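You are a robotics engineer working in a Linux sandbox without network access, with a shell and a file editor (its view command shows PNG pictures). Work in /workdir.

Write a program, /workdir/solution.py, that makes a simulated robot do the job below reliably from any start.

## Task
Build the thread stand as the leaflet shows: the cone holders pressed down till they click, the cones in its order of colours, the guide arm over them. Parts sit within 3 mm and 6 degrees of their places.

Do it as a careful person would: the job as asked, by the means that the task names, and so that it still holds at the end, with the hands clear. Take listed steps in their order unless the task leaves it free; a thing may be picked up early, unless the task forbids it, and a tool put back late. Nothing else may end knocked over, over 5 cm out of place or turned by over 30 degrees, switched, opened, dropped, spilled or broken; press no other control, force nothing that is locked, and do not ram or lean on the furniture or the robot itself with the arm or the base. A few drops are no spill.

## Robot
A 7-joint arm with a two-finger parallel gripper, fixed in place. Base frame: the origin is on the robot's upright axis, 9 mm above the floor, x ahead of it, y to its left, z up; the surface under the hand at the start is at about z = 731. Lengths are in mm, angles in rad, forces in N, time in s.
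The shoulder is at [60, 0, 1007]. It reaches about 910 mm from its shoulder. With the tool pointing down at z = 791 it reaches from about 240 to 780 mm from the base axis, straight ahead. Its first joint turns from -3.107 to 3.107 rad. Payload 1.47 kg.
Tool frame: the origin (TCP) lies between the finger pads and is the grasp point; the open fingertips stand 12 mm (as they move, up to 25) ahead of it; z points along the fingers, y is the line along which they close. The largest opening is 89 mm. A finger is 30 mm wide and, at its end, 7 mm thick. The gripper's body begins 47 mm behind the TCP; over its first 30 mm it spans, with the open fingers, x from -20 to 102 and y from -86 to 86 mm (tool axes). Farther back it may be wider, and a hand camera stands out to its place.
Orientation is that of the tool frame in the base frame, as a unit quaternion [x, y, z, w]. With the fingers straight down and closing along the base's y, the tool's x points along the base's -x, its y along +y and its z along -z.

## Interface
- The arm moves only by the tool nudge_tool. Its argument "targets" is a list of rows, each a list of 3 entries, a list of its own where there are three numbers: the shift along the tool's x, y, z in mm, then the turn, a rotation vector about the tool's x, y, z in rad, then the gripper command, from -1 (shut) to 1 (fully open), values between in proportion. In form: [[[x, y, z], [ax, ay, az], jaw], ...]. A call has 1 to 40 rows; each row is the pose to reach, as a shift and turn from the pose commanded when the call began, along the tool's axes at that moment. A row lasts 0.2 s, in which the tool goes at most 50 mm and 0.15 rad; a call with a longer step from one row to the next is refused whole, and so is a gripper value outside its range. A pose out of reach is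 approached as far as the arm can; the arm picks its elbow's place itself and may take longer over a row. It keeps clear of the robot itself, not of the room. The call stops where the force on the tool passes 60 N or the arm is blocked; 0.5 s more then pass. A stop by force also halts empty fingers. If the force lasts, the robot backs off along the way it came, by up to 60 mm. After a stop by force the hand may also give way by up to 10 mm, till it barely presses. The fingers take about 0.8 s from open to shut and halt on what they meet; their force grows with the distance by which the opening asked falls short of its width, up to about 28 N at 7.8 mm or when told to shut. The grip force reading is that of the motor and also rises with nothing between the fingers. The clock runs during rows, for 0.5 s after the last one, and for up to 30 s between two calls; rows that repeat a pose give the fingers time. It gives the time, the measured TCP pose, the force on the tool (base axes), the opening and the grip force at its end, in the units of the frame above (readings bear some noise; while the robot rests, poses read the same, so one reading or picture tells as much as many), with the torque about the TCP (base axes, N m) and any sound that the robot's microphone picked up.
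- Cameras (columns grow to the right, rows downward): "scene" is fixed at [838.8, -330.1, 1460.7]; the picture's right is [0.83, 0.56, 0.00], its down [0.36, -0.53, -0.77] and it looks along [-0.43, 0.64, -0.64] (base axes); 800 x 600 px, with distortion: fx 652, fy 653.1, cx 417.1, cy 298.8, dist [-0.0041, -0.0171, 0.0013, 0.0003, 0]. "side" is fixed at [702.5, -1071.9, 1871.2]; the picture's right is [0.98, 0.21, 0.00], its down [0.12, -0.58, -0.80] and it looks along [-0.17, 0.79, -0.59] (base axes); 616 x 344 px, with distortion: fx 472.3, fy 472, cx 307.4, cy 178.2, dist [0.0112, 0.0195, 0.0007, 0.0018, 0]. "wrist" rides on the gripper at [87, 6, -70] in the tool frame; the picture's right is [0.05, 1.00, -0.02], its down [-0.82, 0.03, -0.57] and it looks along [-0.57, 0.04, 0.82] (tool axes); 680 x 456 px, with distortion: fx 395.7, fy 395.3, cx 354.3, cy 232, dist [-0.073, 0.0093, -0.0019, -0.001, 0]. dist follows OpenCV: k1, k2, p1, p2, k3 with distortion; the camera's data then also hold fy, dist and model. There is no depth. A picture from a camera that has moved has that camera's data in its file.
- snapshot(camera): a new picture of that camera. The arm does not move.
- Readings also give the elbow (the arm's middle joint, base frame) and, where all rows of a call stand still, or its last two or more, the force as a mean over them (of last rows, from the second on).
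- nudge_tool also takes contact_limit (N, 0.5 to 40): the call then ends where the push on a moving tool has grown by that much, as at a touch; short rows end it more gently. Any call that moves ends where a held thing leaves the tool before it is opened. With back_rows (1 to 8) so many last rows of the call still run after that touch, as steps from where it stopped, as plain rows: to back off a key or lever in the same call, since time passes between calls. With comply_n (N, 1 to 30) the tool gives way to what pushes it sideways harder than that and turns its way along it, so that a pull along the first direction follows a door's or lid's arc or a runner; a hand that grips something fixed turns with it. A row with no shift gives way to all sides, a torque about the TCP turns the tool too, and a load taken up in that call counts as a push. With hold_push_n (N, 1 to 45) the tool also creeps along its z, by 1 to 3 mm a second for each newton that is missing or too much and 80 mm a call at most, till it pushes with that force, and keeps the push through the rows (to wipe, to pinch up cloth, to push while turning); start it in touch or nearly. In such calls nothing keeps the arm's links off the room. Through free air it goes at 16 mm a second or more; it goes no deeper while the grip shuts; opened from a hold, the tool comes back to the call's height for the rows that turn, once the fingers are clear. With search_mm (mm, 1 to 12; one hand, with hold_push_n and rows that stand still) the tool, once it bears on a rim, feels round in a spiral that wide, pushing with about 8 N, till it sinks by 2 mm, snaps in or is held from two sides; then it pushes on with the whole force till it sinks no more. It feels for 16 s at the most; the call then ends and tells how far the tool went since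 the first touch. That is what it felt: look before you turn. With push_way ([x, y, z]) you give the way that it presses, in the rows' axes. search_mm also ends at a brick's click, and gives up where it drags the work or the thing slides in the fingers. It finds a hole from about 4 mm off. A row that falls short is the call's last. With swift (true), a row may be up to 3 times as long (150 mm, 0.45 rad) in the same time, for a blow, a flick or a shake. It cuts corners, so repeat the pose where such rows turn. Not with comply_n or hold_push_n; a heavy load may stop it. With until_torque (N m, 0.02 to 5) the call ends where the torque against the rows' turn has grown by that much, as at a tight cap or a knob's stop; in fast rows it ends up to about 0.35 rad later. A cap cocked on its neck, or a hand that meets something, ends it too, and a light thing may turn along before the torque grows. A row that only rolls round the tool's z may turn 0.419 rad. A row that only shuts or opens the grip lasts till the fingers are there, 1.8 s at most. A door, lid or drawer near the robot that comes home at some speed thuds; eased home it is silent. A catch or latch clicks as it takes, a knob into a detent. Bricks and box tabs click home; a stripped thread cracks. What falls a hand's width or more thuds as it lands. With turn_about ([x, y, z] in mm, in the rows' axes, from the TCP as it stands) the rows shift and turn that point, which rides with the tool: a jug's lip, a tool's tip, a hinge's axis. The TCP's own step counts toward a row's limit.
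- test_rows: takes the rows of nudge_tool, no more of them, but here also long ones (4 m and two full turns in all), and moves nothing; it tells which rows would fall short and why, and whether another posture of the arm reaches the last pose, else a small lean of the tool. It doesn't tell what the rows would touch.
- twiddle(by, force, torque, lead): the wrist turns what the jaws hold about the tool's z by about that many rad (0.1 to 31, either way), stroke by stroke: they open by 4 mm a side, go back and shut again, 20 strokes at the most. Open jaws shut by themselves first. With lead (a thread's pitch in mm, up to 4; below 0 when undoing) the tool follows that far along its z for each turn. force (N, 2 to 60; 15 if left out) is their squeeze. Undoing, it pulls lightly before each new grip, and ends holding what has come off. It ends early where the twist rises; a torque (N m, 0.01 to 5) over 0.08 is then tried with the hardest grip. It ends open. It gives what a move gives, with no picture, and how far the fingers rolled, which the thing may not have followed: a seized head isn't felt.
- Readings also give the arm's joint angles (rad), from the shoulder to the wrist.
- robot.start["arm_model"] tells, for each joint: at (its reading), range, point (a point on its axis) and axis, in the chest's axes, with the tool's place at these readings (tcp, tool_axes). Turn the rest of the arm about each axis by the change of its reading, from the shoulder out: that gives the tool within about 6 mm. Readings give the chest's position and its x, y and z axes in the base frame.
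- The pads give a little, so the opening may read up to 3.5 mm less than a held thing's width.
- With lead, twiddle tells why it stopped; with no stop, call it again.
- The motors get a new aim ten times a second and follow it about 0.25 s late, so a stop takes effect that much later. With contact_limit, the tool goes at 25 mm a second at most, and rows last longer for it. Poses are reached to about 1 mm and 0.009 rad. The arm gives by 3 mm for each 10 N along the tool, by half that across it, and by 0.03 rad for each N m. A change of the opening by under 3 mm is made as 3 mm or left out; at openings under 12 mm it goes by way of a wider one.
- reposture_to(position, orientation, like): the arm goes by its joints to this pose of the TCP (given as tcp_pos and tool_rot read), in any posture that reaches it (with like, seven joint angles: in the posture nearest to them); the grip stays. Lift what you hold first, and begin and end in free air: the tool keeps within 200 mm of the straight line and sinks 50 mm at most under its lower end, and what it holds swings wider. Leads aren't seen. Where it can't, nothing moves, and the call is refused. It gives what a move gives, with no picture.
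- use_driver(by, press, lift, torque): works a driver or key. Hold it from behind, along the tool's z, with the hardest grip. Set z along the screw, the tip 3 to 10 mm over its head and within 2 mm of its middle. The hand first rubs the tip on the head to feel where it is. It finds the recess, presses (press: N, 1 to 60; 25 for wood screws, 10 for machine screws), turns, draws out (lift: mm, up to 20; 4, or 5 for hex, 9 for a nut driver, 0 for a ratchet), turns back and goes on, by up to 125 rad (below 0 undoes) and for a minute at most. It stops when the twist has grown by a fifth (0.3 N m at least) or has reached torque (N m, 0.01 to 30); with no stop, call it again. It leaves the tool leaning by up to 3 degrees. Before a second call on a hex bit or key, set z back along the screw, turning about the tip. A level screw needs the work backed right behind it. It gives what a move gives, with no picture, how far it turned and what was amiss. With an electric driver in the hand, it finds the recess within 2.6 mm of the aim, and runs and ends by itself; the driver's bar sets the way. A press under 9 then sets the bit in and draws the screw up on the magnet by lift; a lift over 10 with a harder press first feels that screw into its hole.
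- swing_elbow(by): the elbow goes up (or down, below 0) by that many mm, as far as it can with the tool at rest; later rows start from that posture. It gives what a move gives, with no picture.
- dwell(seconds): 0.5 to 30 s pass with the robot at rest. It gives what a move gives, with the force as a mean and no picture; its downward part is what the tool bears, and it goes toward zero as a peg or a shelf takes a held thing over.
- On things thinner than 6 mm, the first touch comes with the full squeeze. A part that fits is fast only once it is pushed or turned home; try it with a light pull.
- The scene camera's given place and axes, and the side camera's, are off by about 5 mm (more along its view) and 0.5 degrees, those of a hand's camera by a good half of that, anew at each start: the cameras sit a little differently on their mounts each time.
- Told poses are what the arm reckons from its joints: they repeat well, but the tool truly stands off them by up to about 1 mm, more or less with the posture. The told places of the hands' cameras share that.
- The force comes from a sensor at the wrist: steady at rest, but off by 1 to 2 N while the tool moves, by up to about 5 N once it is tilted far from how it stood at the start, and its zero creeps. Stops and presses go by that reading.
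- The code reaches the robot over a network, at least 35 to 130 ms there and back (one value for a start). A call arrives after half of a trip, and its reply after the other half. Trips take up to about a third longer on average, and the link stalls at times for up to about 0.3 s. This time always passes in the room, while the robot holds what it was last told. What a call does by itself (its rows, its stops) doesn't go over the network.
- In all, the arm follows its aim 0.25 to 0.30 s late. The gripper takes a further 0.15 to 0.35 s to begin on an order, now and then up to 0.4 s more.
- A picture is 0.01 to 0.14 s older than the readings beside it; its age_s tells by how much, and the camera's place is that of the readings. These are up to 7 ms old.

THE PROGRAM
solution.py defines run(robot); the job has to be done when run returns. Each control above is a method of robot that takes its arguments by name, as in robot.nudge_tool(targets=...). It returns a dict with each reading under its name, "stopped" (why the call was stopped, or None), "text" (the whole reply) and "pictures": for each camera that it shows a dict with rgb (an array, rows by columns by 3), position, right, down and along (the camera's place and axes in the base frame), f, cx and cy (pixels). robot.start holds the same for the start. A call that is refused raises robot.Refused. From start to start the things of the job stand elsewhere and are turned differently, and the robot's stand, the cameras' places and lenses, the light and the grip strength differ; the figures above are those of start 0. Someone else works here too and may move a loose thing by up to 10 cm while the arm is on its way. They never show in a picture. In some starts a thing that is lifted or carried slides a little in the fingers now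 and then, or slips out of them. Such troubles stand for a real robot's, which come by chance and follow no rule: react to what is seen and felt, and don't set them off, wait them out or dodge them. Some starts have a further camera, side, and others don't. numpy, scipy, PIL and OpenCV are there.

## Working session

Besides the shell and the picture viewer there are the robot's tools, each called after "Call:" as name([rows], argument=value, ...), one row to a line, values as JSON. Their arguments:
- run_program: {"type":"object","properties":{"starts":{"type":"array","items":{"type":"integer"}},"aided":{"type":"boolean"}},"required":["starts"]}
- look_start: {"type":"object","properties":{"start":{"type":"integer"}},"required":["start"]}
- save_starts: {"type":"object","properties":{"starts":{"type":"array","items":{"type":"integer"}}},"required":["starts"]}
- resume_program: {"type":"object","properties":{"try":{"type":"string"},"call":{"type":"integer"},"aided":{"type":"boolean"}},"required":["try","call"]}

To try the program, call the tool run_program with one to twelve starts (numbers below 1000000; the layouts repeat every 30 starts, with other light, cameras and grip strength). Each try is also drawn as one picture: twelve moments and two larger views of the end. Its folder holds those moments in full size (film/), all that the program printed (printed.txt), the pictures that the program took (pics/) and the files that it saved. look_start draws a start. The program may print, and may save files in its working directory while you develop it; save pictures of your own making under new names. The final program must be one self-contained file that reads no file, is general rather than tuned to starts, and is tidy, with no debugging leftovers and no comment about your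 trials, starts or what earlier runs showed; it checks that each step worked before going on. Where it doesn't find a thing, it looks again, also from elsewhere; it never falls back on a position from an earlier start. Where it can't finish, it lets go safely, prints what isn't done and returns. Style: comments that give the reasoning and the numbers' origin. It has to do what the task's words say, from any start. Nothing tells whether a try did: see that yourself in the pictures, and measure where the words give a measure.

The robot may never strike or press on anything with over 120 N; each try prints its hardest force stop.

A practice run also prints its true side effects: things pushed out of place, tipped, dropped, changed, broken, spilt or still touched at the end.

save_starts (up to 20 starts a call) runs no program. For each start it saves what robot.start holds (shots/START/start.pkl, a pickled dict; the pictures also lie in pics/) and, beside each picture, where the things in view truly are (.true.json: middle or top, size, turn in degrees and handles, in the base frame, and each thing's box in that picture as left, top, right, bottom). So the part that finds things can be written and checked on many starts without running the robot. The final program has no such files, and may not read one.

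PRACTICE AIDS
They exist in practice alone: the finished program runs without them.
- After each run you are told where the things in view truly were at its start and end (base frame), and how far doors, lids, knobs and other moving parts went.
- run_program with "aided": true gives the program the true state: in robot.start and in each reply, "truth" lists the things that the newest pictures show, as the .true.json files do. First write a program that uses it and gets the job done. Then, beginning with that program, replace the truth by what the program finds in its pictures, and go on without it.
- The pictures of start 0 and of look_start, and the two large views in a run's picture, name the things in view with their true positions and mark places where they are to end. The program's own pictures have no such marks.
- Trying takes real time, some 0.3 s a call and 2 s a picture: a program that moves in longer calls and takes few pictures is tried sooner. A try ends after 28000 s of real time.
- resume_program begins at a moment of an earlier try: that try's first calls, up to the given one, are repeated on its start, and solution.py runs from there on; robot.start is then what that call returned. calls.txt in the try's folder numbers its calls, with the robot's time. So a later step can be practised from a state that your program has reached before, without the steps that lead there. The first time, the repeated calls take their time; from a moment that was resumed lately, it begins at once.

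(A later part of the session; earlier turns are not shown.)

```bash
cd /workdir && cat src/40_arm.py src/50_bench.py
```

```text
# ---------------------------------------------------------------- the arm

WIDE_OPEN = 89.0


def hand_axes(heading, lean=0.0):
    """Fingers down, the camera on the side given by heading, the fingers leaning that way."""
    return about_z(heading) @ turn([0, -lean, 0]) @ np.diag([1.0, -1.0, -1.0])


def between(a, b, share):
    return Pose(a.p + share * (b.p - a.p), turn(share * turn_of(b.R @ a.R.T)) @ a.R)


def to_segment(points, a, b):
    share = np.clip((points - a) @ (b - a) / ((b - a) @ (b - a)), 0, 1)
    return norm(points - a - share[:, None] * (b - a))


class Arm:
    """Moves and readings in the base frame, and the arm's reach and bulk."""

    def __init__(self, robot):
        self.robot, self.jaw, self.heard = robot, 1.0, ""
        self.mount = np.zeros(6)
        self.read(robot.start)
        # Rows count from the commanded pose, which is reckoned from so many readings.
        self.aim, self.readings = self.tool, 1
        model = robot.start["arm_model"]
        points, axes = np.array(model["point"]), np.array(model["axis"])
        self.shoulder = points[1] + robot.start["chest position"]
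        self.upper_arm, self.forearm = norm(points[3] - points[1]), norm(points[5] - points[3])
        self.wrist_back = (model["tcp"] - points[5]) @ axes[6]
        self.wrist_aside = norm(np.cross(model["tcp"] - points[5], axes[6]))
        self.crank = np.arccos(unit(points[5] - points[3]) @ axes[4])
        self.lens = self.tool.inverse() @ told_pose(robot.start["pictures"]["wrist"])

    def read(self, reply):
        self.reply = reply
        self.tool = Pose(reply["tcp_pos"], Rotation.from_quat(reply["tool_rot"]).as_matrix())
        self.force, self.opening = np.array(reply["ft_force"], float), reply["opening"]
        self.heard += str(reply.get("heard") or "")
        return reply

    def look(self):
        picture = self.robot.snapshot(camera="wrist")["pictures"]["wrist"]
        return View(picture, told_pose(picture) @ self.lens.inverse(), self.opening, self.mount)

    # The shoulder's upright axis is the middle of these cylinder coordinates.

    def azimuth(self, p):
        return bearing(p - self.shoulder)

    def radius(self, p):
        return norm((p - self.shoulder)[..., :2])

    def place(self, radius, azimuth, z):
        return self.shoulder * [1, 1, 0] + radius * level(azimuth) + z * UP

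    def coordinates(self, tool):
        """Radius, azimuth, height, two of lean, and roll. Roll 0 has the camera on the outside;
        the last joint has its stop where the roll is half a turn."""
        R = hand_axes(self.azimuth(tool.p)).T @ tool.R
        lean = shortest_turn(UP, R[:, 2])
        return np.array([self.radius(tool.p), self.azimuth(tool.p), tool.p[2],
                         *turn_of(lean)[:2], bearing((lean.T @ R)[:, 0])])

    def arc(self, start, goal, step):
        """Poses from start to goal, round the shoulder and never through the last joint's stop."""
        a, b = self.coordinates(start), self.coordinates(goal)
        d = np.abs(b - a)
        length = norm([d[0], max(a[0], b[0]) * d[1], d[2]])
        steps = max(1, int(np.ceil(max(length / step, (d[1] + norm(d[3:])) / 0.13))))
        return [Pose(self.place(*c[:3]), hand_axes(c[1]) @ turn([c[3], c[4], 0]) @ about_z(c[5]))
                for c in np.linspace(a, b, steps + 1)[1:]]

    @staticmethod
    def line(start, goal, step):
        shift, spin = goal.p - start.p, turn_of(goal.R @ start.R.T)
        steps = max(1, int(np.ceil(max(norm(shift) / step, norm(spin) / 0.14))))
        return [between(start, goal, t) for t in np.linspace(0, 1, steps + 1)[1:]]

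    def posture(self, tool):
        """With the elbow up: (spare reach in mm, elbow, wrist, the forearm's direction)."""
        z = tool.R[:, 2]
        outward = unit(np.cross(z, np.cross(level(self.azimuth(tool.p)), -UP)))
        aside = outward
        for _ in range(3):
            wrist = tool.p - self.wrist_back * z - self.wrist_aside * aside
            reach, way = norm(wrist - self.shoulder), unit(wrist - self.shoulder)
            hinge = unit(np.cross(way, UP))
            rise = np.arccos(np.clip((self.upper_arm ** 2 + reach ** 2 - self.forearm ** 2)
                                     / (2 * self.upper_arm * reach), -1, 1))
            elbow = self.shoulder + self.upper_arm * turn(rise * hinge) @ way
            forearm = turn(-self.crank * hinge) @ unit(wrist - elbow)
            # The wrist's offset lies in the plane of forearm and tool.
            bend = forearm - (forearm @ z) * z
            aside = unit(bend * np.sign(bend @ outward) + 0.05 * outward)
        return self.upper_arm + self.forearm - reach, elbow, wrist, forearm

    def reaches(self, tool):
        # 8 mm keeps the elbow bent; 2.7 rad of roll keeps off the last joint's stop at 3.05.
        return self.posture(tool)[0] > 8 and abs(self.coordinates(tool)[5]) < 2.7

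    @functools.lru_cache(maxsize=None)
    def hand_shape(self, opening):
        """Fingers, knuckles and body as the task states them, then the camera and its bracket."""
        shape, (x, y, z), wide = Shape(), self.lens.p, max(opening / 2 + 42, 55)
        shape.solids += finger_shape(opening).solids
        shape.corners += finger_shape(opening).corners
        shape.box(-20, 20, -wide, wide, -90, -47).box(-52, 40, -55, 55, -160, -77)
        shape.box(x - 18, x + 30, y - 24, y + 24, z - 35, z + 12).box(35, x, -12, 12, -140, z - 12)
        return shape

    def hand(self, tool, opening):
        return Body("hand", tool, shape=self.hand_shape(round(opening)))

    def links(self, tool):
        """Wrist and forearm as rods: (one end, the other, radius)."""
        _, elbow, wrist, forearm = self.posture(tool)
        z = tool.R[:, 2]
        crook, knee = tool.p - self.wrist_back * z, wrist - 190 * forearm
        # The radii as the pictures show them, and 10 mm for the elbow's free choice.
        return ((tool.p - 150 * z, crook, 48), (crook, wrist, 70), (wrist, knee, 58),
                (knee, elbow, 70))

    def room(self, tool, opening, points, floor, held=None):
        """The least distance of the hand, what it holds, wrist and forearm from these points, and
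        of all but the fingers from the height floor. More than 60 mm counts as 60."""
        hand = self.hand(tool, opening)
        heights = [hand.world(corners)[:, 2].min() for corners in hand.shape.corners]
        gaps = [[60.0, min(heights[4:]) - floor]]
        gaps.append(hand.distance(points[norm(points - tool([0, 0, -70])) < 210]))
        for a, b, radius in self.links(tool):
            low = min(a[2], b[2]) - radius
            gaps += [[low - floor], to_segment(points[points[:, 2] > low - 60], a, b) - radius]
        if held is not None:
            load = held.moved(tool @ held.pose)
            gaps.append(load.distance(points[norm(points - load.middle()) < 190]))
        return np.concatenate(gaps).min()

    def follow(self, poses, **options):
        """Go through the poses. Gives the reason if the robot stopped on the way."""
        for first in range(0, len(poses), 40):
            batch = poses[first:first + 40]
            steps = [self.aim.inverse() @ pose for pose in batch]
            rows = [[s.p.tolist(), turn_of(s.R).tolist(), self.jaw] for s in steps]
            stopped = self.read(self.robot.nudge_tool(targets=rows, **options))["stopped"]
            self.aim = self.tool if stopped else batch[-1]
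            if stopped or norm(self.aim.p - self.tool.p) > 2:
                self.readings = 0
            if stopped and "left the tool" in stopped:
                raise Lost("it slipped out of the fingers")
            if stopped:
                return stopped
        return None

    def glide(self, stops, step=45.0):
        """Through free air, with a soft start and end, as a sudden halt overshoots."""
        poses = [self.aim]
        for stop in stops:
            if norm(stop.p - poses[-1].p) + 100 * norm(turn_of(stop.R @ poses[-1].R.T)) > 0.1:
                poses += self.line(poses[-1], stop, step)
        if len(poses) < 2:
            return
        start = [between(poses[0], poses[1], 0.35)]
        end = [between(poses[-2], poses[-1], t) for t in (0.6, 0.88, 1, 1)]
        stopped = self.follow(start + poses[1:-1] + end)
        if stopped:
            raise Trouble(f"the arm was {stopped}")
        # Each move misses by its own half millimetre; their mean tells the commanded pose.
        self.readings += 1
        self.aim = between(self.aim, self.tool, 1 / min(self.readings, 6))

    def shift(self, by, step=30.0):
        self.glide([self.aim.shifted(by)], step)

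    def lower(self, goal, limit, pace=5.0):
        """Go down to the goal by pace mm a row. True if a push of limit N ended it."""
        stopped = self.follow(self.line(self.aim, goal, pace), contact_limit=limit)
        if stopped and "row's line" in stopped:
            self.aim = goal.at_height(self.tool.p[2])
        return stopped is not None

    def raise_elbow(self):
        """Rows let the elbow wander sideways; room() reckons with it on top."""
        if norm(self.posture(self.tool)[1] - self.reply["elbow"]) > 40:
            self.read(self.robot.swing_elbow(by=200))

    def set_opening(self, opening):
        """The opening that the next rows ask for."""
        self.jaw = float(np.clip(2 * opening / WIDE_OPEN - 1, -1, 1))

    def grip(self, opening):
        self.set_opening(opening)
        self.read(self.robot.nudge_tool(targets=[[[0, 0, 0], [0, 0, 0], self.jaw]] * 3))

    def repose(self, goal):
        """Go there by the joints, into the plain posture with the elbow up."""
        like = [float(self.azimuth(goal.p)), 0.0, 0.0, 1.8, 0.0, 1.2, self.coordinates(goal)[5].item()]
        try:
            self.read(self.robot.reposture_to(position=goal.p.tolist(), like=like,
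                                              orientation=Rotation.from_matrix(goal.R).as_quat().tolist()))
            self.aim, self.readings = self.tool, 1
        except self.robot.Refused:
            self.glide(self.arc(self.aim, goal, 40))


# ---------------------------------------------------------------- what stands where on the bench

def yaws_of(kind):
    return np.arange(0, SYMMETRY.get(kind, 0.01), np.pi / 24)


def find_top(views, middle):
    """The outline of the bench top, as far as the pictures show it."""
    x, y = np.meshgrid(span(900, 5), span(900, 5))
    points = middle + np.dstack([x, y, 0 * x])
    votes, looks = np.zeros((2,) + x.shape)
    for view in views:
        pixels = view.project(points)
        free = 1 - cv2.dilate(fingers(view.tool, view.opening).silhouette(view), np.ones((9, 9)))
        looks += sample(free, pixels)
        votes += sample(free * view.paint["bench"], pixels)
    # Opening removes the patches of floor that have a like tint.
    mask = cv2.morphologyEx((votes > 0.85 * looks).astype(np.uint8), cv2.MORPH_OPEN, np.ones((5, 5)))
    _, labels, stats, _ = cv2.connectedComponentsWithStats(mask)
    # The things on it may cut the top in pieces.
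    areas = stats[1:, cv2.CC_STAT_AREA]
    top = np.isin(labels, 1 + np.flatnonzero(areas > 0.2 * areas.max()))
    return cv2.convexHull(points[top][:, :2].astype(np.float32))


def within(outline, point):
    """How far the point lies inside the outline."""
    return cv2.pointPolygonTest(outline, (float(point[0]), float(point[1])), True)


def find_base(views, rough_z, wanted):
    """The base, which also gives the bench's height and the set's size; None if not seen."""
    found = [(score, body, view) for view in views for scale in (0.95, 1.02, 1.09, 1.16)
             for score, body in spot(view, Body("base", Pose([0, 0, rough_z]), scale),
                                     yaws_of("base"), wanted)]
    if not found:
        return None
    # The best picture is one that shows all of it, near its middle.
    _, base, view = max(found, key=lambda f: f[0] - norm(f[2].project(f[1].middle())
                                                         - f[2].centre) / 1500)
    # The silhouette fits both ways round; the edges of pins and socket tell which is right.
    trials = [refine(trial, [view], [8, 8, 0, 0, 0, 0.1, 0.05], reaches=(6, 4, 3, 2))
              for half in (0, np.pi)
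              for trial in scan(base, [view], [about_z(half + a) for a in span(0.09, 0.03)],
                                lattice(span(8, 2), span(8, 2), [0]), pivot=base.middle(),
                                blur=2.5, keep=2)]
    base = max(trials, key=lambda b: support(b, [view]))
    # One picture can't tell near and small from far and large; the others can.
    eye = view.camera.p
    trials = [Body("base", Pose(eye + k * (base.pose.p - eye), base.pose.R), k * base.scale)
              for k in 1 + span(0.07, 0.005)]
    base = max(trials, key=lambda b: support(b, views))
    base = refine(base, views, [8, 8, 8, 0, 0, 0.05, 0.03])
    return base if support(base, views) > 0.3 else None


def track(body, view, others=(), shift=4.0, spin=0.0):
    """The body fitted afresh, as it stands on the bench within this shift and turn."""
    grid, others = span(shift, min(1.5, shift / 3)), in_the_way(body, [view], others)
    turns = [about_z(a) for a in span(spin, 0.02)]
    trials = scan(body, [view], turns, lattice(grid, grid, [0]), others, body.middle(), keep=3)
    slack = [2, 2, 0, 0, 0, 0.02 * (body.kind in SYMMETRY or spin > 0), 0]
    trials = [refine(b, [view], slack, others) for b in (body, *trials)]
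    # A shadow's edge may fit as well as the part's; of like fits the nearer is the likelier.
    return max(trials, key=lambda b: support(b, [view], others)
               - 0.08 * norm(b.middle() - body.middle()) / shift)


def colour_share(body, view, others=()):
    """How much of the body's visible silhouette has its paint; None if little of it shows."""
    if view.inside(view.project(body.corners())).mean() < 0.4:
        return None
    whole = body.silhouette(view) > 0
    shown = whole & (fingers(view.tool, view.opening).silhouette(view) == 0)
    for other in others:
        if other.hides(body.corners(), view.camera.p, -1.0).any():
            shown &= other.silhouette(view) == 0
    if shown.sum() <= 0.4 * whole.sum():
        return None
    return view.paint[PAINT[body.kind]][shown].mean()


def calibrate(base, views, mount):
    """Fit the base and the camera's mount together to pictures from several sides."""
    # Each picture is first fitted alone, so that its edges are told apart in spite of the mount.
    guides = [refine(track(base, view, shift=12, spin=0.02), [view], [6, 6, 6, .01, .01, .02, 0])
              for view in views]
    # The task gives the mount's error as about 3 mm and 0.3 degrees.
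    slack = [10, 10, 10, 0, 0, 0.05, 0.03] + [3] * 3 + [0.005] * 3
    return refine(base, views, slack, reaches=(2, 3, 2, 2), mount=mount, guides=guides)


def gather(views, model, wanted, others=()):
    """The places where several pictures agree on such a part: [(score, body)], the best first."""
    groups = []
    for score, body in sorted((hit for view in views
                               for hit in spot(view, model, yaws_of(model.kind), wanted, others)),
                              key=lambda hit: -hit[0]):
        group = next((g for g in groups if norm(g[1].middle() - body.middle()) < 20), None)
        if group is None:
            groups.append([[score], body])
        else:
            group[0].append(score)
    return sorted(((scores[0] + 0.1 * sum(s - 0.6 for s in scores[1:3] if s > 0.6), body)
                   for scores, body in groups), key=lambda hit: -hit[0])


def find_leaflet(views, near, yaw, coarse=True):
    """The leaflet, sought round this place and yaw as a page brighter than all beside it."""
    # Closing takes the print off the page.
    lights = [cv2.morphologyEx(np.log(cv2.GaussianBlur(v.rgb[..., 0].astype(np.float32), (0, 0), 1.5)
                                      + 6), cv2.MORPH_CLOSE, np.ones((15, 15))) for v in views]
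    half = PAGE_WIDTH / 2
    border = Shape().frame(-half, half, 0, PAGE_HEIGHT, 0, 9).edges
    inward = np.cross(UP, border[:, 3:])
    for reach, step, spin in [(260, 20, 0.8)] * coarse + [(30, 5, 0.15)]:
        places = near + lattice(span(reach, step), span(reach, step), [0])
        yaws = yaw + span(spin, step / 200)
        score, seen = np.zeros((2, len(yaws), len(places)))
        for i, (view, light) in itertools.product(range(len(yaws)), zip(views, lights)):
            R = about_z(yaws[i]) @ turn([PAGE_SLOPE, 0, 0])
            on, off = (view.project((border[:, :3] + side * step * inward) @ R.T + places[:, None])
                       for side in (0.8, -0.8))
            valid = view.inside(on) & view.inside(off)
            score[i] += (valid * np.tanh((sample(light, on) - sample(light, off)) / 0.2)).sum(1)
            seen[i] += valid.sum(1)
        score /= seen + 20
        i, j = np.unravel_index(score.argmax(), score.shape)
        yaw, near = yaws[i], places[j]
    if score.max() < 0.3:
        return None
    return Body("leaflet", Pose(near, about_z(yaw) @ turn([PAGE_SLOPE, 0, 0])))


def read_leaflet(view, leaflet):
    """The cones' colours in step 5, from left to right with the socket behind; None if unclear."""
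    # Step 5 is the first panel of the page's second row; these are its cones' middles, in mm.
    cones = np.array([[-178.0, 149, 0], [-155, 146, 0], [-132, 142, 0]])

    def colours(places, half):
        patch = lattice(span(half, half / 3), span(1.5 * half, half / 3), [0])
        pixels = view.project(leaflet.world(places[..., None, :] + patch))
        return np.median(sample(view.rgb, pixels), axis=-2)

    # Each of the inks is darker than the paper in one channel, which shows where they truly are.
    inks = colours(cones + lattice(span(9, 1.5), span(9, 1.5), [0])[:, None], 4)
    inks = inks[inks.min(axis=2).max(axis=1).argmin()] / np.maximum(colours(cones[1], 40), 1)
    navy = inks[:, 0].argmin()
    rust, gold = sorted({0, 1, 2} - {navy}, key=lambda i: inks[i, 1] / max(inks[i, 0], 0.01))
    warmth = inks[:, 0] - inks[:, 2]
    LOG("INKS", inks.ravel())
    if warmth[navy] > 0.06 or min(warmth[[rust, gold]]) < 0.12 or inks[gold, 1] < inks[rust, 1] + 0.07:
        return None
    return [{gold: "gold", rust: "rust", navy: "navy"}[i] for i in range(3)]


def find_standing_mast(views, rest, reach, others, least):
    """The mast within this reach of its rest: in the socket, on the plate or on the bench."""
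    mast = Body("mast", rest.pose, rest.scale)
    shifts = lattice(span(reach, 2), span(reach, 2), [0])
    shifts[np.abs(rest.own(rest.pose.p + shifts)).max(axis=1) < REST_HALF, 2] = REST_FLOOR * rest.scale
    views = [v for v in views if v.inside(v.project(mast.middle()))]
    # It mirrors the bench, so only its edges show it.
    trials = scan(mast, views, [about_z(a) for a in span(0.65, 0.26)], shifts, keep=6)
    mast = best_of([refine(b, views, [2, 2, 0, 0, 0, 0.2, 0], others) for b in trials], views, others)
    LOG("STANDING", mast.pose.p, mast.pose.p - rest.pose.p, np.degrees(mast.pose.yaw), mast.pose.tilt, support(mast, views, others))
    return mast if support(mast, views, others) > least else None


def track_top(view, mast, others):
    """The mast in its socket, which lets it lean by a degree."""
    turns = [turn([a, b, 0]) for a, b in lattice(span(0.03, 0.005), span(0.03, 0.005))]
    others = in_the_way(mast, [view], others)
    trials = scan(mast, [view], turns, np.zeros((1, 3)), others, keep=8)
    return best_of([refine(b, [view], [0.5, 0.5, 0.5, 0.02, 0.02, 0.05, 0], others) for b in trials],
                   [view], others)


def ways_of_lying(kind):
    """How a part that fell may come to rest: upright, on its side, or upside down."""
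    if kind == "guide":
        # Upside down it rests on its cap and on its bar, which makes 22 degrees.
        return [np.eye(3), turn([np.pi - 0.39, 0, 0])]
    # The taper tips a lying cone or holder by 6 degrees.
    tilts = {"cushion": [0], "dish": [0], "rest": [0]}.get(kind, [0, np.pi / 2 + 0.1, np.pi])
    return [turn([0, tilt, 0]) for tilt in tilts]


def laid(body, z):
    """The body moved up or down till its lowest point is at this height."""
    return body.moved(body.pose.shifted((z - body.corners()[:, 2].min()) * UP))


def fit_level(body, views, others):
    """The body fitted to the edges as it lies, by shifting and turning it on the bench."""
    spin = 0.15 * (body.kind in SYMMETRY or np.sin(body.pose.tilt) > 0.1)
    trials = scan(body, views, [about_z(a) for a in span(spin, 0.05)],
                  lattice(span(10, 2), span(10, 2), [0]), others, body.middle(), keep=3)
    return best_of([refine(b, views, [4, 4, 0, 0, 0, spin, 0], others) for b in trials],
                   views, others)


def fit_propped(body, views, others):
    """The body fitted where it rests on other things: tilted, and nearer to the first camera."""
    sight = unit(views[0].camera.p - body.middle())
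    shifts = lattice(span(9, 3), span(9, 3), np.arange(0, 45, 4)) @ [[1, 0, 0], [0, 1, 0], sight]
    axes = body.pose.R if body.kind not in SYMMETRY else np.eye(3)
    turns = [turn(axes @ [a, b, 0]) for a, b in lattice(span(0.72, 0.18), span(0.72, 0.18))]
    trials = scan(body, views, turns, shifts, others, body.middle(), blur=2.0, keep=6)
    return best_of([refine(b, views, [4, 4, 4, 0.15, 0.15, 0.15, 0], others) for b in trials],
                   views, others)


def find_anew(views, model, wanted, others):
    """A part that was moved or fell, however it lies; None if the pictures don't show it."""
    hits = []
    for R, view in itertools.product(ways_of_lying(model.kind), views):
        lying = laid(model.moved(Pose(R=R)), model.pose.p[2])
        yaws = yaws_of("guide" if np.sin(lying.pose.tilt) > 0.1 else model.kind)
        hits += [(score, body, view) for score, body in spot(view, lying, yaws, wanted, others)[:2]]
    hits.sort(key=lambda hit: -hit[0])
    best, merit = None, 0.4
    # Lying level is the likelier, so a propped fit has to be clearly the better one.
    for fit, count, handicap in ((fit_level, 8, 0.0), (fit_propped, 3, 0.06)):
        for _, body, view in hits[:count] if merit < 0.72 else ():
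            near = in_the_way(body, views, others)
            body = fit(body, [view] + [v for v in views if v is not view], near)
            LOG("   anew", fit.__name__, _, body.middle(), body.pose.tilt, support(body, views, near))
            if support(body, views, near) - handicap > merit:
                best, merit = body, support(body, views, near) - handicap
    return best
```

```bash
cd /workdir && cat src/60_scene.py src/70_plan.py
```

```text
class Scene:
    """What is known of the bench: the stand, the loose parts, and the part in the hand."""

    def __init__(self, top, base):
        self.top, self.base, self.leaflet = top, base, None
        self.loose = []
        self.built = []      # posed in the stand's frame
        self.held = None     # posed in the tool's frame

    @property
    def floor(self):
        return self.base.pose.p[2]

    def model(self, kind):
        return Body(kind, Pose([0, 0, self.floor]), self.base.scale)

    def bodies(self, *but):
        built = [b.moved(self.base.pose @ b.pose) for b in self.built if b not in but]
        return [b for b in (self.base, self.leaflet, *self.loose, *built) if b and b not in but]

    def obstacles(self, *but):
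        return np.vstack([b.world(np.vstack(b.shape.skin)) for b in self.bodies(*but)])

    def on_bench(self, point):
        return within(self.top, point) > -25

    def of_kind(self, kind):
        return [b for b in self.loose if b.kind == kind]

    def lacking(self, kind):
        return COUNT[kind] - sum(b.kind == kind for b in (*self.loose, *self.built, self.held) if b)

    def replace(self, old, new):
        self.loose[self.loose.index(old)] = new
        return new

    def stands(self, part):
        """Whether the part stands upright, on the bench or, the mast, in its rest."""
        return part.pose.tilt < 0.06 and part.pose.p[2] < self.floor + 2 + 10 * (part.kind == "mast")

    def add_mast(self, views, least=0.45):
        for rest, reach in itertools.product(self.of_kind("rest"), (44, 130)):
            if self.lacking("mast") and any(v.inside(v.project(rest.world(120 * UP))) for v in views):
                mast = find_standing_mast(views, rest, reach, self.bodies(), least)
                self.loose += [mast] if mast else []

    def take_stock(self, views, calibrated):
        """Find the upright parts by their colour and, once the camera is calibrated, confirm them
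        by their edges. Of two kinds with one paint the larger comes first."""
        self.loose = []
        for kind in ("gold", "rust", "guide", "rest", "navy", "cushion", "dish", "holder"):
            for score, part in gather(views, self.model(kind), self.on_bench, self.bodies())[:8]:
                if not self.lacking(kind):
                    break
                if calibrated:
                    showing = [v for v in views if v.inside(v.project(part.middle()))]
                    others = in_the_way(part, showing, self.bodies())
                    part = fit_level(part, showing, others)
                    LOG("MEASURE", kind, part.middle(), score, support(part, showing, others))
                    score = (score + 2 * support(part, showing, others)) / 3
                if score > 0.47:
                    self.loose.append(part)
            if kind == "rest":
                self.add_mast(views, 0.45 if calibrated else 0.3)

    def forget_gone(self, views):
        """Forget the parts whose place these pictures show to be empty, and give them."""
        gone = []
        for part in self.loose:
            shares = [colour_share(part, view, self.bodies(part))
                      for view in views if part.kind in PAINT]
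            if any(s is not None and s < 0.6 for s in shares): LOG("   share", part.kind, shares)
            if max((s for s in shares if s is not None), default=1) < 0.2:
                gone.append(part)
        if any(b.kind == "rest" for b in gone):
            gone += filter(self.stands, self.of_kind("mast"))
        self.loose = [b for b in self.loose if b not in gone]
        return gone

    def sight(self, part, view, shift):
        """Measure the part afresh near its known place; forget it if it is no longer there."""
        others = in_the_way(part, [view], self.bodies(part))
        if self.stands(part):
            seen = track(part, view, others, shift, 0.12 * (part.kind in SYMMETRY))
        else:
            seen = refine(track(part, view, others, shift, 0.12), [view],
                          [2, 2, 1, 0.03, 0.03, 0.05, 0], others)
        share = colour_share(seen, view, others) if part.kind in PAINT else None
        LOG("SIGHT", part.kind, seen.pose.p, seen.pose.p - part.pose.p, "yaw", np.degrees(seen.pose.yaw), "tilt", seen.pose.tilt, "sup", support(seen, [view], others), "col", share); REC(view, seen)
        # From close by, a millimetre's error in height already changes its apparent size.
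        sized = refine(seen, [view], [1, 1, 0, 0, 0, 0, 0.02], others)
        if support(sized, [view], others) < 0.35 or share is not None and share < 0.2:
            self.loose.remove(part)
            raise Trouble(f"the picture no longer shows the {NAME[part.kind]} where it was")
        return self.replace(part, seen)

    def sight_held(self, view):
        """Measure how the part sits in the fingers, where it may have slid and swung."""
        body, axes = self.held.moved(view.tool @ self.held.pose), view.tool.R
        if body.kind == "cushion":
            body.shape = squashed(SHAPES["cushion"], view.opening / grip_width(body))
        shifts = lattice(span(12, 1.5), [0], span(15, 1.5)) @ axes.T
        # The mast mirrors what is behind its foot, so no swing shows; held at its top, it has none.
        swing = 0 if body.kind == "mast" and body.pose.tilt < 0.3 else 0.36
        turns = [turn(a * axes[:, 1]) for a in span(swing, 0.06)]
        trials = [body] + scan(body, [view], turns, shifts, pivot=grip_point(body), blur=2.0)
        slack = [3, 1, 3, 0.003 + swing / 20, swing / 4, 0.02 * (body.kind in SYMMETRY), 0]
        seen = best_of([refine(b, [view], slack, axes=axes, reaches=(8, 5, 3, 2)) for b in trials],
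                       [view])
        pose = view.tool.inverse() @ seen.pose; LOG("HELD", pose.p, pose.p - self.held.pose.p, np.degrees(turn_of(pose.R @ self.held.pose.R.T)), support(seen, [view])); REC(view, seen)
        share = colour_share(seen, view) if body.kind == "cushion" else None
        if support(seen, [view]) < 0.4 or share is not None and share < 0.4:
            raise Trouble("the picture doesn't show it sitting in the fingers as it was taken")
        self.held = seen.moved(view.tool.inverse() @ seen.pose)
        return seen

    def stand(self):
        """The base with what is on its pins, as one body."""
        shape = SHAPES["base"]
        for part in self.built[:12]:
            shape = shape.joined(part.shape, part.pose.p / part.scale)
        return Body("base", self.base.pose, self.base.scale, shape)

    def sight_stand(self, view, *in_front):
        """Measure the stand afresh, and the mast's lean in it. False if it isn't where it was."""
        others = [*in_front, *self.bodies(self.base, *self.built[:12])]
        stand = track(self.stand(), view, others, 4.5, 0.02)
        LOG("BASE", stand.pose.p - self.base.pose.p, np.degrees(stand.pose.yaw - self.base.pose.yaw), support(stand, [view], others)); REC(view, stand)
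        if support(stand, [view], others) < 0.35:
            return False
        self.base = self.base.moved(stand.pose)
        for mast in self.built[12:13]:
            seen = track_top(view, mast.moved(self.seat("mast", 0)), [*in_front, *self.bodies(mast)])
            LOG("MAST top", stand.own(seen.world([0, 0, 241])), support(seen, [view], in_front)); REC(view, seen)
            mast.pose = stand.pose.inverse() @ seen.pose
        return True

    def find_stand(self, views):
        """Find the stand again, should someone have moved it."""
        views = [v for v in views if v.inside(v.project(self.base.corners())).mean() > 0.5]
        if views and support(self.stand(), views) < 0.35:
            trials = scan(self.base, views, [about_z(a) for a in span(0.6, 0.05)],
                          lattice(span(110, 5), span(110, 5), [0]), blur=4.0, keep=2)
            trials = [fit_level(self.stand().moved(b.pose), views, ()) for b in trials]
            self.base = self.base.moved(best_of(trials + [self.stand()], views).pose)
            LOG("STAND MOVED", self.base.pose.p)

    def seat(self, kind, slot):
        """The pose that the part is to end in; slot counts the pins from -1 to 1."""
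        if kind == "guide":
            mast = next(b for b in self.built if b.kind == "mast")
            place = mast.world([0, 0, HEIGHT["mast"] - CAP_DEPTH])
        else:
            place = self.base.scale * np.array([slot * PIN_PITCH, SOCKET_Y * (kind == "mast"),
                                                SEAT[kind]])
        return self.base.pose @ Pose(place)

    def stroke(self, kind):
        """How far the part slides from where it first meets its pin or hole to its seat."""
        mouth = SOCKET_TOP if kind == "mast" else PIN_TOP
        return self.base.scale * (CAP_DEPTH if kind == "guide" else mouth - SEAT[kind])

    def height_over_seat(self, kind, slot, view):
        """How far above its seat the picture shows the part; None if it isn't on its way there."""
        part = Body(kind, self.seat(kind, slot), self.base.scale)
        # What it encloses or rests on does not hide it, but a dish's rim hides a cushion's foot.
        others = in_the_way(part, [view], self.bodies())
        heights = np.arange(-4, self.stroke(kind), 1.0)
        shifts, slack = np.outer(heights, UP), [0.4, 0.4, 3, 0.015, 0.015, 0, 0]
        if kind in SYMMETRY:
            # The play in socket and cap lets the mast lean by a degree and the arm droop by three.
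            shifts, slack = lattice(span(6, 1.5), span(6, 1.5), heights), [2, 2, 3, .04, .04, .04, 0]
        trials = scan(part, [view], [np.eye(3)], shifts, others)
        seen = best_of([refine(b, [view], slack, others) for b in trials + [part]], [view], others)
        share = colour_share(seen, view) if kind in PAINT else None
        LOG("PLACED", kind, seen.pose.p - part.pose.p, np.degrees(seen.pose.tilt), support(seen, [view], others), share); REC(view, seen)
        if support(seen, [view], others) < 0.35 or share is not None and share < 0.3:
            return None
        return seen.pose.p[2] - part.pose.p[2]


# ---------------------------------------------------------------- planning

# For each part: the height at which it is held, its width there, and how far below that point
# the fingers reach. Tall parts are held above their centre of mass, so that they hang straight.
GRIP = {"dish": (5.2, 57.4, 4.0), "cushion": (4.8, 49.8, 3.3), "holder": (25.0, 34.6, 9.0),
        "guide": (19.0, 23.0, 11.0), "mast": (220.0, 13.2, 16.0),
        **dict.fromkeys(CONES, (72.0, 44.7, 12.0))}
# Leaning outwards gives the reach for far parts; past -0.55 the camera would touch the bench.
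LEANS = (0.0, 0.15, -0.15, 0.3, -0.3, 0.45, -0.45, -0.55, 0.6, 0.75, 0.9, 1.0, 1.1)
OVER_ALL = 135.0    # 20 mm above the tallest cones, wherever someone may have put them


def grip_point(part):
    return part.world([0, 0, GRIP[part.kind][0]])


def grip_width(part):
    return GRIP[part.kind][1] * part.scale


def spins_of(kind):
    """The turns about its own axis that leave a part as it was."""
    return [about_z(a) for a in np.arange(0, 6.28, SYMMETRY.get(kind, np.pi / 12))]


class Planner:
    """Chooses grasps, ways of setting down and routes that the arm can reach and has room for."""

    def __init__(self, arm, scene):
        self.arm, self.scene = arm, scene

    def lowest(self, tool):
        """The height of the lowest point of the hand and of what it holds."""
        bodies, held = [self.arm.hand(tool, 30)], self.scene.held
        if held:
            bodies.append(held.moved(tool @ held.pose))
        return min(b.corners()[:, 2].min() for b in bodies)

    def raised(self, tool, height):
        """The pose lifted till its lowest point is this high over the bench, within reach."""
        tool = tool.shifted(max(0, self.scene.floor + height - self.lowest(tool)) * UP)
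        while self.arm.posture(tool)[0] < 5 and self.arm.radius(tool.p) > 300:
            tool = tool.shifted(-5 * level(self.arm.azimuth(tool.p)))
        return tool

    def route(self, goal, least_height, step):
        """Up, round and down, at the lowest height at which the way is clear by 30 mm."""
        arm, scene, points = self.arm, self.scene, self.scene.obstacles()

        def room(tool):
            return arm.room(tool, arm.opening if scene.held else WIDE_OPEN, points, scene.floor,
                            scene.held)

        routes = []
        for height in np.arange(least_height, 380, 25):
            a, b = self.raised(arm.aim, height), self.raised(goal, height)
            across = [a] + [self.raised(tool, height) for tool in arm.arc(a, b, 0.9 * step)]
            routes.append((min(map(room, across)), across + [goal]))
            if routes[-1][0] > min(30, max(room(goal) - 2, 15)):
                break
        LOG("ROUTE", height, max(r[0] for r in routes))
        return max(routes, key=lambda route: route[0])[1]

    def headings(self, part):
        """The sides from which level fingers close on the part squarely."""
        if np.sin(part.pose.tilt) > 0.1:
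            return bearing(part.pose.R[:, 2]) + np.array([0, np.pi])
        if part.kind in SYMMETRY:
            return part.pose.yaw + np.arange(4) * np.pi / 2
        return self.arm.azimuth(part.pose.p) + np.arange(24) * np.pi / 12

    def grasp_pose(self, part, heading, lean):
        """The tool's pose with the grip point well inside the pads' lowest corner."""
        point, R, side = grip_point(part), hand_axes(heading, lean), 1 if lean >= 0 else -1
        depth = min(GRIP[part.kind][2] * part.scale, point[2] - self.scene.floor - 1.2)
        inset = min(15.0, 0.3 * depth / max(np.tan(abs(lean)), 1e-3))
        corner = point - depth * UP - side * inset * level(heading)
        return Pose(corner - R @ [-15.0 * side, 0, tip_ahead(grip_width(part))], R)

    @staticmethod
    def in_hand(part, tool):
        """The part in the tool's frame, once the fingers have centred and squared it."""
        pose = tool.inverse() @ part.pose
        if part.kind != "guide":
            axis = unit(pose.R[:, 2] * [1, 0, 1])
            pose.R = np.column_stack([np.cross([0, -1, 0], axis), [0, -1, 0], axis])
        pose.p[1] = 0
        return part.moved(pose)

    def grasp(self, part, goals):
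        """(cost, tool) of the best grasp from which the part can be put at one of the goals."""
        arm, points = self.arm, self.scene.obstacles(part)
        opening, options = min(grip_width(part) + 18, WIDE_OPEN), []
        for lean, heading in itertools.product(LEANS, self.headings(part)):
            tool = self.grasp_pose(part, heading, lean)
            options.append((6 * abs(lean) + 0.5 * abs(arm.coordinates(tool)[5]), tool))
        best = None
        for cost, tool in sorted(options, key=lambda option: option[0]):
            if best and cost > best[0]:
                break
            if arm.reaches(tool) and arm.reaches(tool.shifted(50 * UP)):
                # What the part lies on is below the fingertips, and no obstacle.
                above = points[points[:, 2] > self.lowest(tool) - 0.5]
                room = arm.room(tool, opening, above, self.scene.floor)
                cost += 0.3 * max(0, 15 - room)
                if room > 2 and not (best and cost > best[0]) and self.setting(
                        self.in_hand(part, tool), goals, points):
                    best = cost, tool
        return best

    def setting(self, held, goals, points):
        """(tool, drop) for the first goal that the held part can be put at. Flat parts may be let
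        go some way up their pin, which is longer than the fingers."""
        arm, opening = self.arm, grip_width(held) + 12
        for goal in goals:
            tool = goal @ held.pose.inverse()
            if tool.R[2, 2] < 0.05 and arm.reaches(tool) and arm.reaches(tool.shifted(100 * UP)):
                on_pin = HEIGHT[held.kind] < 20 and goal.tilt < 0.01 and (
                    goal.p[2] > self.scene.floor + 5)
                for drop in range(0, 40 if on_pin else 1, 3):
                    if arm.room(tool.shifted(drop * UP), opening, points, self.scene.floor) > 4:
                        return tool, drop
        return None

    def seat_goals(self, kind, slot):
        """The part's seat in all its turns; first those with the camera behind the stand."""
        seat = self.scene.seat(kind, slot)
        return [seat @ Pose(R=R) for R in sorted(spins_of(kind), key=lambda R: -R[0, 0])]

    def free_spots(self, part, count=3):
        """Roomy places on the bench, in easy reach and near the part."""
        arm, scene = self.arm, self.scene
        spots = np.array([arm.place(r, arm.azimuth(scene.base.pose.p) + a, scene.floor)
                          for r, a in lattice(np.arange(380, 660, 30), span(1.3, 0.05))])
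        free = cKDTree(scene.obstacles(part)[:, :2]).query(spots[:, :2])[0]
        free = np.minimum(free, [within(scene.top, spot) - 20 for spot in spots])
        need = norm((part.corners() - part.middle())[:, :2]).max() + 15
        merit = np.minimum(free, need + 70) - 0.1 * norm(spots - part.middle()) - 1e3 * (free < need)
        chosen = []
        for _ in range(count):
            chosen.append(spots[merit.argmax()])
            merit[norm(spots - chosen[-1]) < 100] -= 500
        return chosen

    def bench_goals(self, part, turns):
        """The part at the free spots, in each of these turns from the robot's point of view."""
        goals = []
        for spot, R in itertools.product(self.free_spots(part), turns):
            body = part.moved(Pose(R=about_z(self.arm.azimuth(spot)) @ R))
            goals.append(laid(body.moved(body.pose.shifted(spot - body.middle())), spot[2]).pose)
        return goals

    def stopovers(self, part):
        """Lists of goals on the bench for a part that can't go straight to its seat, the most
        useful first."""
        spins = sorted(spins_of("dish"), key=lambda R: -R[0, 0])
        if part.kind == "guide":
            yield self.bench_goals(part, [R @ about_z(-np.pi / 2) for R in spins])
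        elif part.kind != "mast":
            yield self.bench_goals(part, spins)
        if part.kind == "dish":
            # Set on its edge 18 degrees past upright, it falls right side up.
            yield self.bench_goals(part, [R @ turn([0, a, 0]) for R in spins for a in (1.25, -1.25)])
        elif HEIGHT[part.kind] > 35:
            # Lying with its top to the robot, it can be taken with a strong lean.
            yield self.bench_goals(part, [about_z(a) @ turn([0, -np.pi / 2, 0]) @ about_z(b)
                                          for a in (0, 0.5, -0.5, 1, -1) for b in (0, np.pi)])
```

```bash
cd /workdir && cat src/80_job.py
```

```text
# ---------------------------------------------------------------- the job

class Job:
    def __init__(self, robot):
        self.arm, self.scene = Arm(robot), None
        # The scene camera is aimed at the work; the task gives the bench's height to about 1 cm.
        camera = robot.start["pictures"]["scene"]
        eye, along = np.array(camera["position"]), np.array(camera["along"])
        self.middle = eye + along * (740 - eye[2]) / along[2]

    # ---- looking

    def look(self):
        view = self.arm.look()
        view.paint = paints(view, self.tint)
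        return view

    def travel(self, goal, least_height=OVER_ALL):
        # A load goes slower, so that it isn't thrown far should it slip.
        step = 28.0 if self.scene.held else 45.0
        self.arm.glide(self.plan.route(goal, least_height, step), step)
        self.arm.raise_elbow()

    def rise(self):
        """Up to where the joints may swing the hand freely, well above the mast."""
        if self.scene:
            self.travel(self.plan.raised(self.arm.aim, 370))
        else:
            self.arm.shift(max(0, self.middle[2] + 390 - self.arm.aim.p[2]) * UP)

    def overview(self, round_=0):
        """Five pictures that cover the bench; each round takes them from other places."""
        arm, views = self.arm, []
        self.rise()
        for offset in np.linspace(-0.9, 0.9, 5):
            azimuth = arm.azimuth(self.middle) + offset + (0, 0.22, -0.22)[round_ % 3]
            radius = 420 + 100 * offset ** 2 + (0, 90, -50)[round_ % 3]
            # A lean of 0.55 rad points the camera nearly straight down.
            arm.repose(Pose(arm.place(radius, azimuth, self.middle[2] + 540),
                            hand_axes(azimuth, 0.55)))
            views.append(arm.look())
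        self.tint = bench_tint(views, self.middle)
        for view in views:
            view.paint = paints(view, self.tint)
        return views

    def survey(self):
        """Find the base, the leaflet and the parts, and calibrate the camera on the base."""
        views = []
        for round_ in range(3):
            views += self.overview(round_)
            top = find_top(views, self.middle)
            base = find_base(views, self.middle[2], lambda point: within(top, point) > 0)
            if base is None:
                continue
            self.scene = scene = Scene(top, base)
            self.plan = Planner(self.arm, scene)
            scene.leaflet = find_leaflet(views, base.pose([0, 260, 0]), base.pose.yaw)
            scene.take_stock(views, calibrated=False)
            if scene.leaflet and not any(map(scene.lacking, COUNT)):
                break
        if not self.scene or not self.scene.leaflet or self.scene.lacking("mast"):
            raise Trouble("the pictures don't show the base, the leaflet and the mast")
        close = []
        for spin, lean, height in ((0, 0.45, 230), (1.5, 0.15, 200), (0, 0, 160), (-1.5, 0.15, 200),
                                   (1.0, 0.3, 300), (-1.0, 0.3, 300)):
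            goal = Pose(scene.base.pose([0, 20, height]),
                        hand_axes(scene.base.pose.yaw + np.pi / 2 + spin, lean))
            room = self.arm.room(goal, WIDE_OPEN, scene.obstacles(), scene.floor)
            if len(close) < 4 and self.arm.reaches(goal) and room > 25:
                self.travel(goal)
                close.append(self.look())
        # The far pictures tell the base's size from its distance.
        far = [v for v in views if v.inside(v.project(scene.base.corners())).mean() > 0.7]
        scene.base = calibrate(scene.base, close + far, self.arm.mount)
        LOG("CALIB", scene.base.pose.p, scene.base.scale, np.array([support(scene.base, [v]) for v in close]), self.arm.mount)
        for view in views:
            view.remount(self.arm.mount)
        scene.take_stock(views, calibrated=True)
        [REC(v, b) for v in views for b in scene.bodies()]

    def read_order(self):
        """The cones' order on the leaflet, which has to read the same from two places."""
        leaflet, readings = self.scene.leaflet, []
        heading = leaflet.pose.yaw + np.pi / 2
        for aside, back, height in ((0, 250, 400), (-90, 220, 370), (-150, 200, 340),
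                                    (60, 280, 420), (-60, 180, 330)):
            place = leaflet.pose([aside, 0, 0]) - back * level(heading) + height * UP
            self.travel(self.plan.raised(Pose(place, hand_axes(heading, 1.1)), 0))
            view = self.look()
            page = find_leaflet([view], leaflet.pose.p, leaflet.pose.yaw, coarse=False) or leaflet
            readings.append(read_leaflet(view, page))
            LOG("ORDER", readings[-1]); REC(view, page)
            if readings[-1] and readings.count(readings[-1]) == 2:
                return readings[-1]
        if sum(r is not None for r in readings) == 1:
            return next(filter(None, readings))
        raise Trouble("the cones' order can't be read from the leaflet")

    def look_round(self, point, round_=0):
        """Look at the place from two sides, and find anew all that lacks."""
        arm, scene, views = self.arm, self.scene, []
        radius = np.clip(arm.radius(point) - 30, 330, 680)
        for side in (-1, 1):
            aside, out = (90 * side, 0) if round_ % 2 == 0 else (0, 80 * side)
            azimuth = arm.azimuth(point) + aside / radius
            goal = Pose(arm.place(radius + out, azimuth, scene.floor + 330),
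                        hand_axes(azimuth, 0.5 - out / 400))
            while arm.room(goal, WIDE_OPEN, scene.obstacles(), scene.floor) < 30:
                goal = goal.shifted(20 * UP)
            self.travel(self.plan.raised(goal, 0))
            views.append(self.look())
        self.update(views)

    def update(self, views):
        scene = self.scene
        scene.find_stand(views)
        scene.forget_gone(views)
        for kind in filter(scene.lacking, PAINT.keys() & COUNT.keys()):
            part = find_anew(views, scene.model(kind), scene.on_bench, scene.bodies())
            LOG("ANEW", kind, part and (part.middle(), part.pose.tilt)); [REC(v, part) for v in views]
            scene.loose += [part] if part else []
        scene.add_mast(views)

    def seek(self, kind, point):
        """Look for a part round this place, then all over the bench."""
        for round_ in range(2):
            self.look_round(point, round_)
            if not self.scene.lacking(kind):
                return
            self.update(self.overview(round_))
            if not self.scene.lacking(kind):
                return

    # ---- taking and letting go

    def choose(self, kind, slot):
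        """The part that is best to take, its goals, and whether they are its seat."""
        parts, goals = self.scene.of_kind(kind), self.plan.seat_goals(kind, slot)
        costs = [(self.plan.grasp(part, goals) or [np.inf])[0] for part in parts]
        if min(costs, default=np.inf) < np.inf:
            return parts[int(np.argmin(costs))], goals, True
        for part in parts:
            for goals in self.plan.stopovers(part):
                if self.plan.grasp(part, goals):
                    return part, goals, False
        raise Trouble("it lies where the hand can't take it" if parts else "no picture shows it")

    def pick(self, part, goals):
        """Look at the part from above and again between the fingers, then take it."""
        arm, scene, plan = self.arm, self.scene, self.plan
        top = part.corners()[:, 2].max() - scene.floor
        self.travel(plan.raised(plan.grasp(part, goals)[1], max(OVER_ALL, top + 45)))
        view = self.look()
        part = scene.sight(part, view, 9)
        if scene.forget_gone([view]):
            raise Trouble("the picture shows that something near it has moved")
        grasp = plan.grasp(part, goals)
        if not grasp:
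            raise Trouble("there is no room for the hand")
        tool, width = grasp[1], grip_width(part)
        LOG("GRASP", part.kind, arm.coordinates(tool), grasp[0])
        arm.set_opening(width + 18)
        self.travel(plan.raised(tool, top + 15), top + 15)
        if arm.lower(tool, 6) and arm.tool.p[2] > tool.p[2] + 2:
            raise Trouble("the fingers met something on their way down")
        view = self.look()
        part = scene.sight(part, view, 4)
        scene.loose.remove(part)
        if scene.stands(part) and part.kind != "mast":
            # Its apparent size here, at a known height, later tells how far it has slid.
            part = refine(part, [view], [2, 2, 0, 0, 0, 0.03 * (part.kind in SYMMETRY), 0.02])
        self.shut_on(part)
        scene.held = plan.in_hand(part, view.tool)

    def shut_on(self, part):
        arm, width = self.arm, grip_width(part)
        arm.grip(0)
        LOG("GRIP", width, arm.opening, arm.reply["grasp_force"])
        # The pads give by 3.5 mm, and the foam by up to half its width.
        if not (0.35 * width if part.kind == "cushion" else width - 6) < arm.opening < width + 6:
            raise Lost(f"the fingers closed to {arm.opening:.0f} mm, not on its {width:.0f} mm")

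    def let_go(self, clear):
        """Open a little, as neighbours stand close, and rise till the hand is this high."""
        arm = self.arm
        arm.grip(grip_width(self.scene.held) + 12)
        self.scene.held = None
        arm.glide([arm.aim.shifted(20 * UP), self.plan.raised(arm.aim.shifted(20 * UP), clear)], 30)
        arm.set_opening(WIDE_OPEN)

    def aim_at(self, goals):
        setting = self.plan.setting(self.scene.held, goals, self.scene.obstacles())
        if not setting:
            raise Trouble("as it sits in the fingers, the hand has no room to put it down")
        return setting

    def set_down(self, goals):
        """Put the held part on the bench, by touch, and look at how it came to rest."""
        arm, scene = self.arm, self.scene
        tool, _ = self.aim_at(goals)
        self.travel(tool.shifted(40 * UP), 60)
        with contextlib.suppress(Trouble):
            scene.sight_held(self.look())
            tool, _ = self.aim_at(goals)
        self.travel(tool.shifted(20 * UP), 20)
        arm.lower(tool.shifted(-2 * UP), 3, 2.0)
        self.let_go(OVER_ALL)
        self.look_round(tool.p)

    def put_aside(self):
        """Draw the held part off any pin that it may be on, and put it on the bench."""
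        arm, held = self.arm, self.scene.held
        arm.glide([self.plan.raised(arm.aim.shifted(30 * UP), OVER_ALL)], 30)
        stopovers = self.plan.stopovers(held.moved(arm.tool @ held.pose))
        self.set_down([goal for goals in stopovers for goal in goals])

    # ---- putting a part in its place

    def line_up(self, slot):
        """Hold the part over its pin or hole, and measure both in one picture."""
        arm, scene, kind = self.arm, self.scene, self.scene.held.kind
        for _ in range(4):
            tool, drop = self.aim_at(self.plan.seat_goals(kind, slot))
            self.travel(tool.shifted((scene.stroke(kind) + 22) * UP), 60)
            view = self.look()
            if not scene.sight_stand(view, scene.sight_held(view)):
                self.look_round(scene.base.pose.p)
                continue
            tool, drop = self.aim_at(self.plan.seat_goals(kind, slot))
            # If it has swung far, the hand has to lean differently and looks again from there.
            if norm(turn_of(tool.R @ arm.aim.R.T)) < 0.15:
                return tool, drop
        raise Trouble("it can't be lined up with the stand")

    def thread(self, slot):
        """Bring the held part 10 mm onto its pin or into its hole. Gives the setting's plan."""
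        arm, kind = self.arm, self.scene.held.kind
        stroke = self.scene.stroke(kind)
        # The chamfers take up 2 mm, so further tries go round the measured place at 2.5 mm.
        offsets = [0 * UP] + [2.5 * level(a * np.pi / 3) for a in (0, 3, 1, 4, 2, 5)]
        if kind == "mast":
            offsets += [x * level(0) for x in (5, -5, 8, -8)]    # the way in which it could swing
        for offset in offsets:
            tool, drop = self.line_up(slot)
            tool = tool.shifted(about_z(bearing(np.cross(UP, tool.R[:, 1]))) @ offset)
            arm.glide([tool.shifted((stroke + 12) * UP), tool.shifted((stroke + 5) * UP)])
            if kind == "cushion":
                if self.ease_on(tool.shifted(stroke * UP)):
                    return tool, drop
            else:
                # A chamfer needs up to 10 N to push the arm aside.
                arm.lower(tool.shifted((stroke - 10) * UP), 10, 1.5)
                if arm.tool.p[2] < tool.p[2] + stroke - 5:
                    return tool, drop
            LOG("RIM", arm.tool.p[2] - tool.p[2] - stroke, offset)
            arm.shift(15 * UP)
        raise Trouble("it bears on something instead of sliding on")

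    def ease_on(self, tip):
        """Get a cushion over its pin, from the pose in which it meets the tip; True if it went.

        Squeezed, its hole is too narrow, and out of a light grip it creeps in a few seconds. So
        the grip eases only here, as the pin takes over.
        """
        arm, scene = self.arm, self.scene
        pin_top = (tip @ scene.held.pose).p[2]
        arm.lower(tip.shifted(0.5 * UP), 4, 1.0)
        arm.set_opening(grip_width(scene.held) - 5)
        for depth in (5, 10, 16):
            # Foam that springs back loses touch with the pads for a moment.
            with contextlib.suppress(Lost):
                arm.lower(tip.shifted(-depth * UP), 12, 1.0)
        with contextlib.suppress(Trouble):     # if it isn't in the fingers, it has slid down
            if scene.sight_held(self.look()).pose.p[2] > pin_top - 4:
                self.shut_on(scene.held)
                return False
        return True

    def press_till_click(self, home):
        """Aim deeper and deeper; the arm's give turns that into a push of up to about 55 N."""
        arm = self.arm
        for beyond in (4, 8, 12, 16, 20, 24):
            stopped = arm.follow(arm.line(arm.aim, home.shifted(-beyond * UP), 1.2))
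            LOG("PRESS", beyond, arm.tool.p - home.p, arm.force, arm.heard)
            if stopped or self.clicked():
                break
        arm.follow([arm.aim.at_height(arm.tool.p[2])])

    def clicked(self):
        return "snap" in self.arm.heard or "click" in self.arm.heard

    def insert(self, slot):
        arm, scene, kind = self.arm, self.scene, self.scene.held.kind
        tool, drop = self.thread(slot)
        if drop or kind == "cushion":
            with contextlib.suppress(Lost):     # the pin guides it from here on
                arm.lower(tool.shifted(drop * UP), 12)
        elif kind == "holder":
            # Its catch begins to bear 13 mm above the seat.
            arm.lower(tool.shifted(16 * UP), 15)
            self.press_till_click(tool)
        else:
            arm.lower(tool.shifted(8 * UP), 15)
            arm.lower(tool.shifted(-10 * UP), 12, 1.2)
        LOG("OVER SEAT", arm.tool.p - tool.p, drop)
        top = scene.seat(kind, slot).p[2] + HEIGHT[kind] * scene.base.scale - scene.floor
        self.let_go(max(top + 30, OVER_ALL))

    def press_from_above(self, kind, slot, height):
        """Push down a part that sits too high, with the fingertips on either side of its pin."""
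        arm, seat = self.arm, self.scene.seat(kind, slot)
        gap = {"mast": 0, "guide": 0, "holder": 14, "dish": 48}.get(kind, 18)
        top = seat.p + HEIGHT[kind] * self.scene.base.scale * UP
        home = Pose(top + tip_ahead(gap) * UP, hand_axes(seat.yaw + np.pi / 2))
        self.travel(self.plan.raised(home.shifted((height + 25) * UP), OVER_ALL))
        arm.grip(gap)
        arm.lower(home.shifted((height + 3) * UP), 10)
        if kind == "holder":
            self.press_till_click(home)
        else:
            arm.lower(home.shifted(-5 * UP), 15, 1.2)
        arm.glide([self.plan.raised(home.shifted(40 * UP), OVER_ALL)], 30)
        arm.grip(WIDE_OPEN)

    def is_seated(self, kind, slot):
        """Whether the part is seen in its place, if need be after pressing it down."""
        scene = self.scene
        for attempt in range(3):
            view = self.look()
            scene.sight_stand(view, Body(kind, scene.seat(kind, slot), scene.base.scale))
            height = scene.height_over_seat(kind, slot, view)
            if height is None:
                return False
            if height < 3 and (kind != "holder" or self.clicked()):
                seat = scene.base.pose.inverse() @ scene.seat(kind, slot)
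                scene.built.append(Body(kind, seat, scene.base.scale))
                return True
            if attempt < 2:
                self.press_from_above(kind, slot, height)
        raise Stuck(f"it stays {height:.0f} mm above its seat" if height >= 3 else
                    "no click was heard")

    def recover(self, kind, slot, trouble):
        """Get the hand free and empty, and find out where things are now."""
        arm, scene = self.arm, self.scene
        where = arm.tool.p
        if isinstance(trouble, Lost) or arm.reply["grasp_force"] < 1 or arm.opening < 5:
            scene.held = None
        if scene.held:
            self.put_aside()
            return False
        arm.grip(max(arm.opening, grip_width(scene.model(kind)) + 12))
        arm.glide([self.plan.raised(arm.aim.shifted(40 * UP), OVER_ALL)], 30)
        arm.set_opening(WIDE_OPEN)
        if norm((where - scene.seat(kind, slot).p)[:2]) < 40 and self.is_seated(kind, slot):
            return True
        self.seek(kind, where)
        return False

    def mount(self, kind, slot):
        """Put one part in its place, starting over after each mishap."""
        trouble = None
        self.arm.heard = ""
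        for _ in range(10):
            try:
                if trouble and self.recover(kind, slot, trouble):
                    return
                trouble = None
                part, goals, direct = self.choose(kind, slot)
                self.pick(part, goals)
                if not direct:
                    self.set_down(goals)
                    continue
                self.insert(slot)
                if self.is_seated(kind, slot):
                    return
                raise Lost("the picture doesn't show it in its place")
            except Trouble as error:
                trouble = error
                print(f"{NAME[kind]}: {trouble}")
        raise Stuck(trouble or "it can't be brought to its seat")

    def withdraw(self):
        """Leave the hand empty, open and well above the bench."""
        arm, scene = self.arm, self.scene
        with contextlib.suppress(Trouble, arm.robot.Refused):
            if scene and scene.held:
                self.put_aside()
        with contextlib.suppress(Trouble, arm.robot.Refused):
            arm.grip(min(arm.opening + 25, WIDE_OPEN))
            self.rise()


def run(robot):
    job = Job(robot)
    slots = (-1, 0, 1)
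    steps = [(kind, slot) for kind in ("dish", "cushion", "holder") for slot in slots]
    steps += list(zip(CONES, slots)) + [("mast", 0), ("guide", 0)]
    try:
        job.survey()
        steps[9:12] = zip(job.read_order(), slots)
        while steps:
            LOG("=====", *steps[0])
            job.mount(*steps[0])
            steps.pop(0)
        print("The thread stand is built.")
    except (Trouble, Stuck, robot.Refused) as error:
        print(f"Stopped: {error}. Not mounted: {', '.join(NAME[kind] for kind, _ in steps)}.")
    job.withdraw()
```

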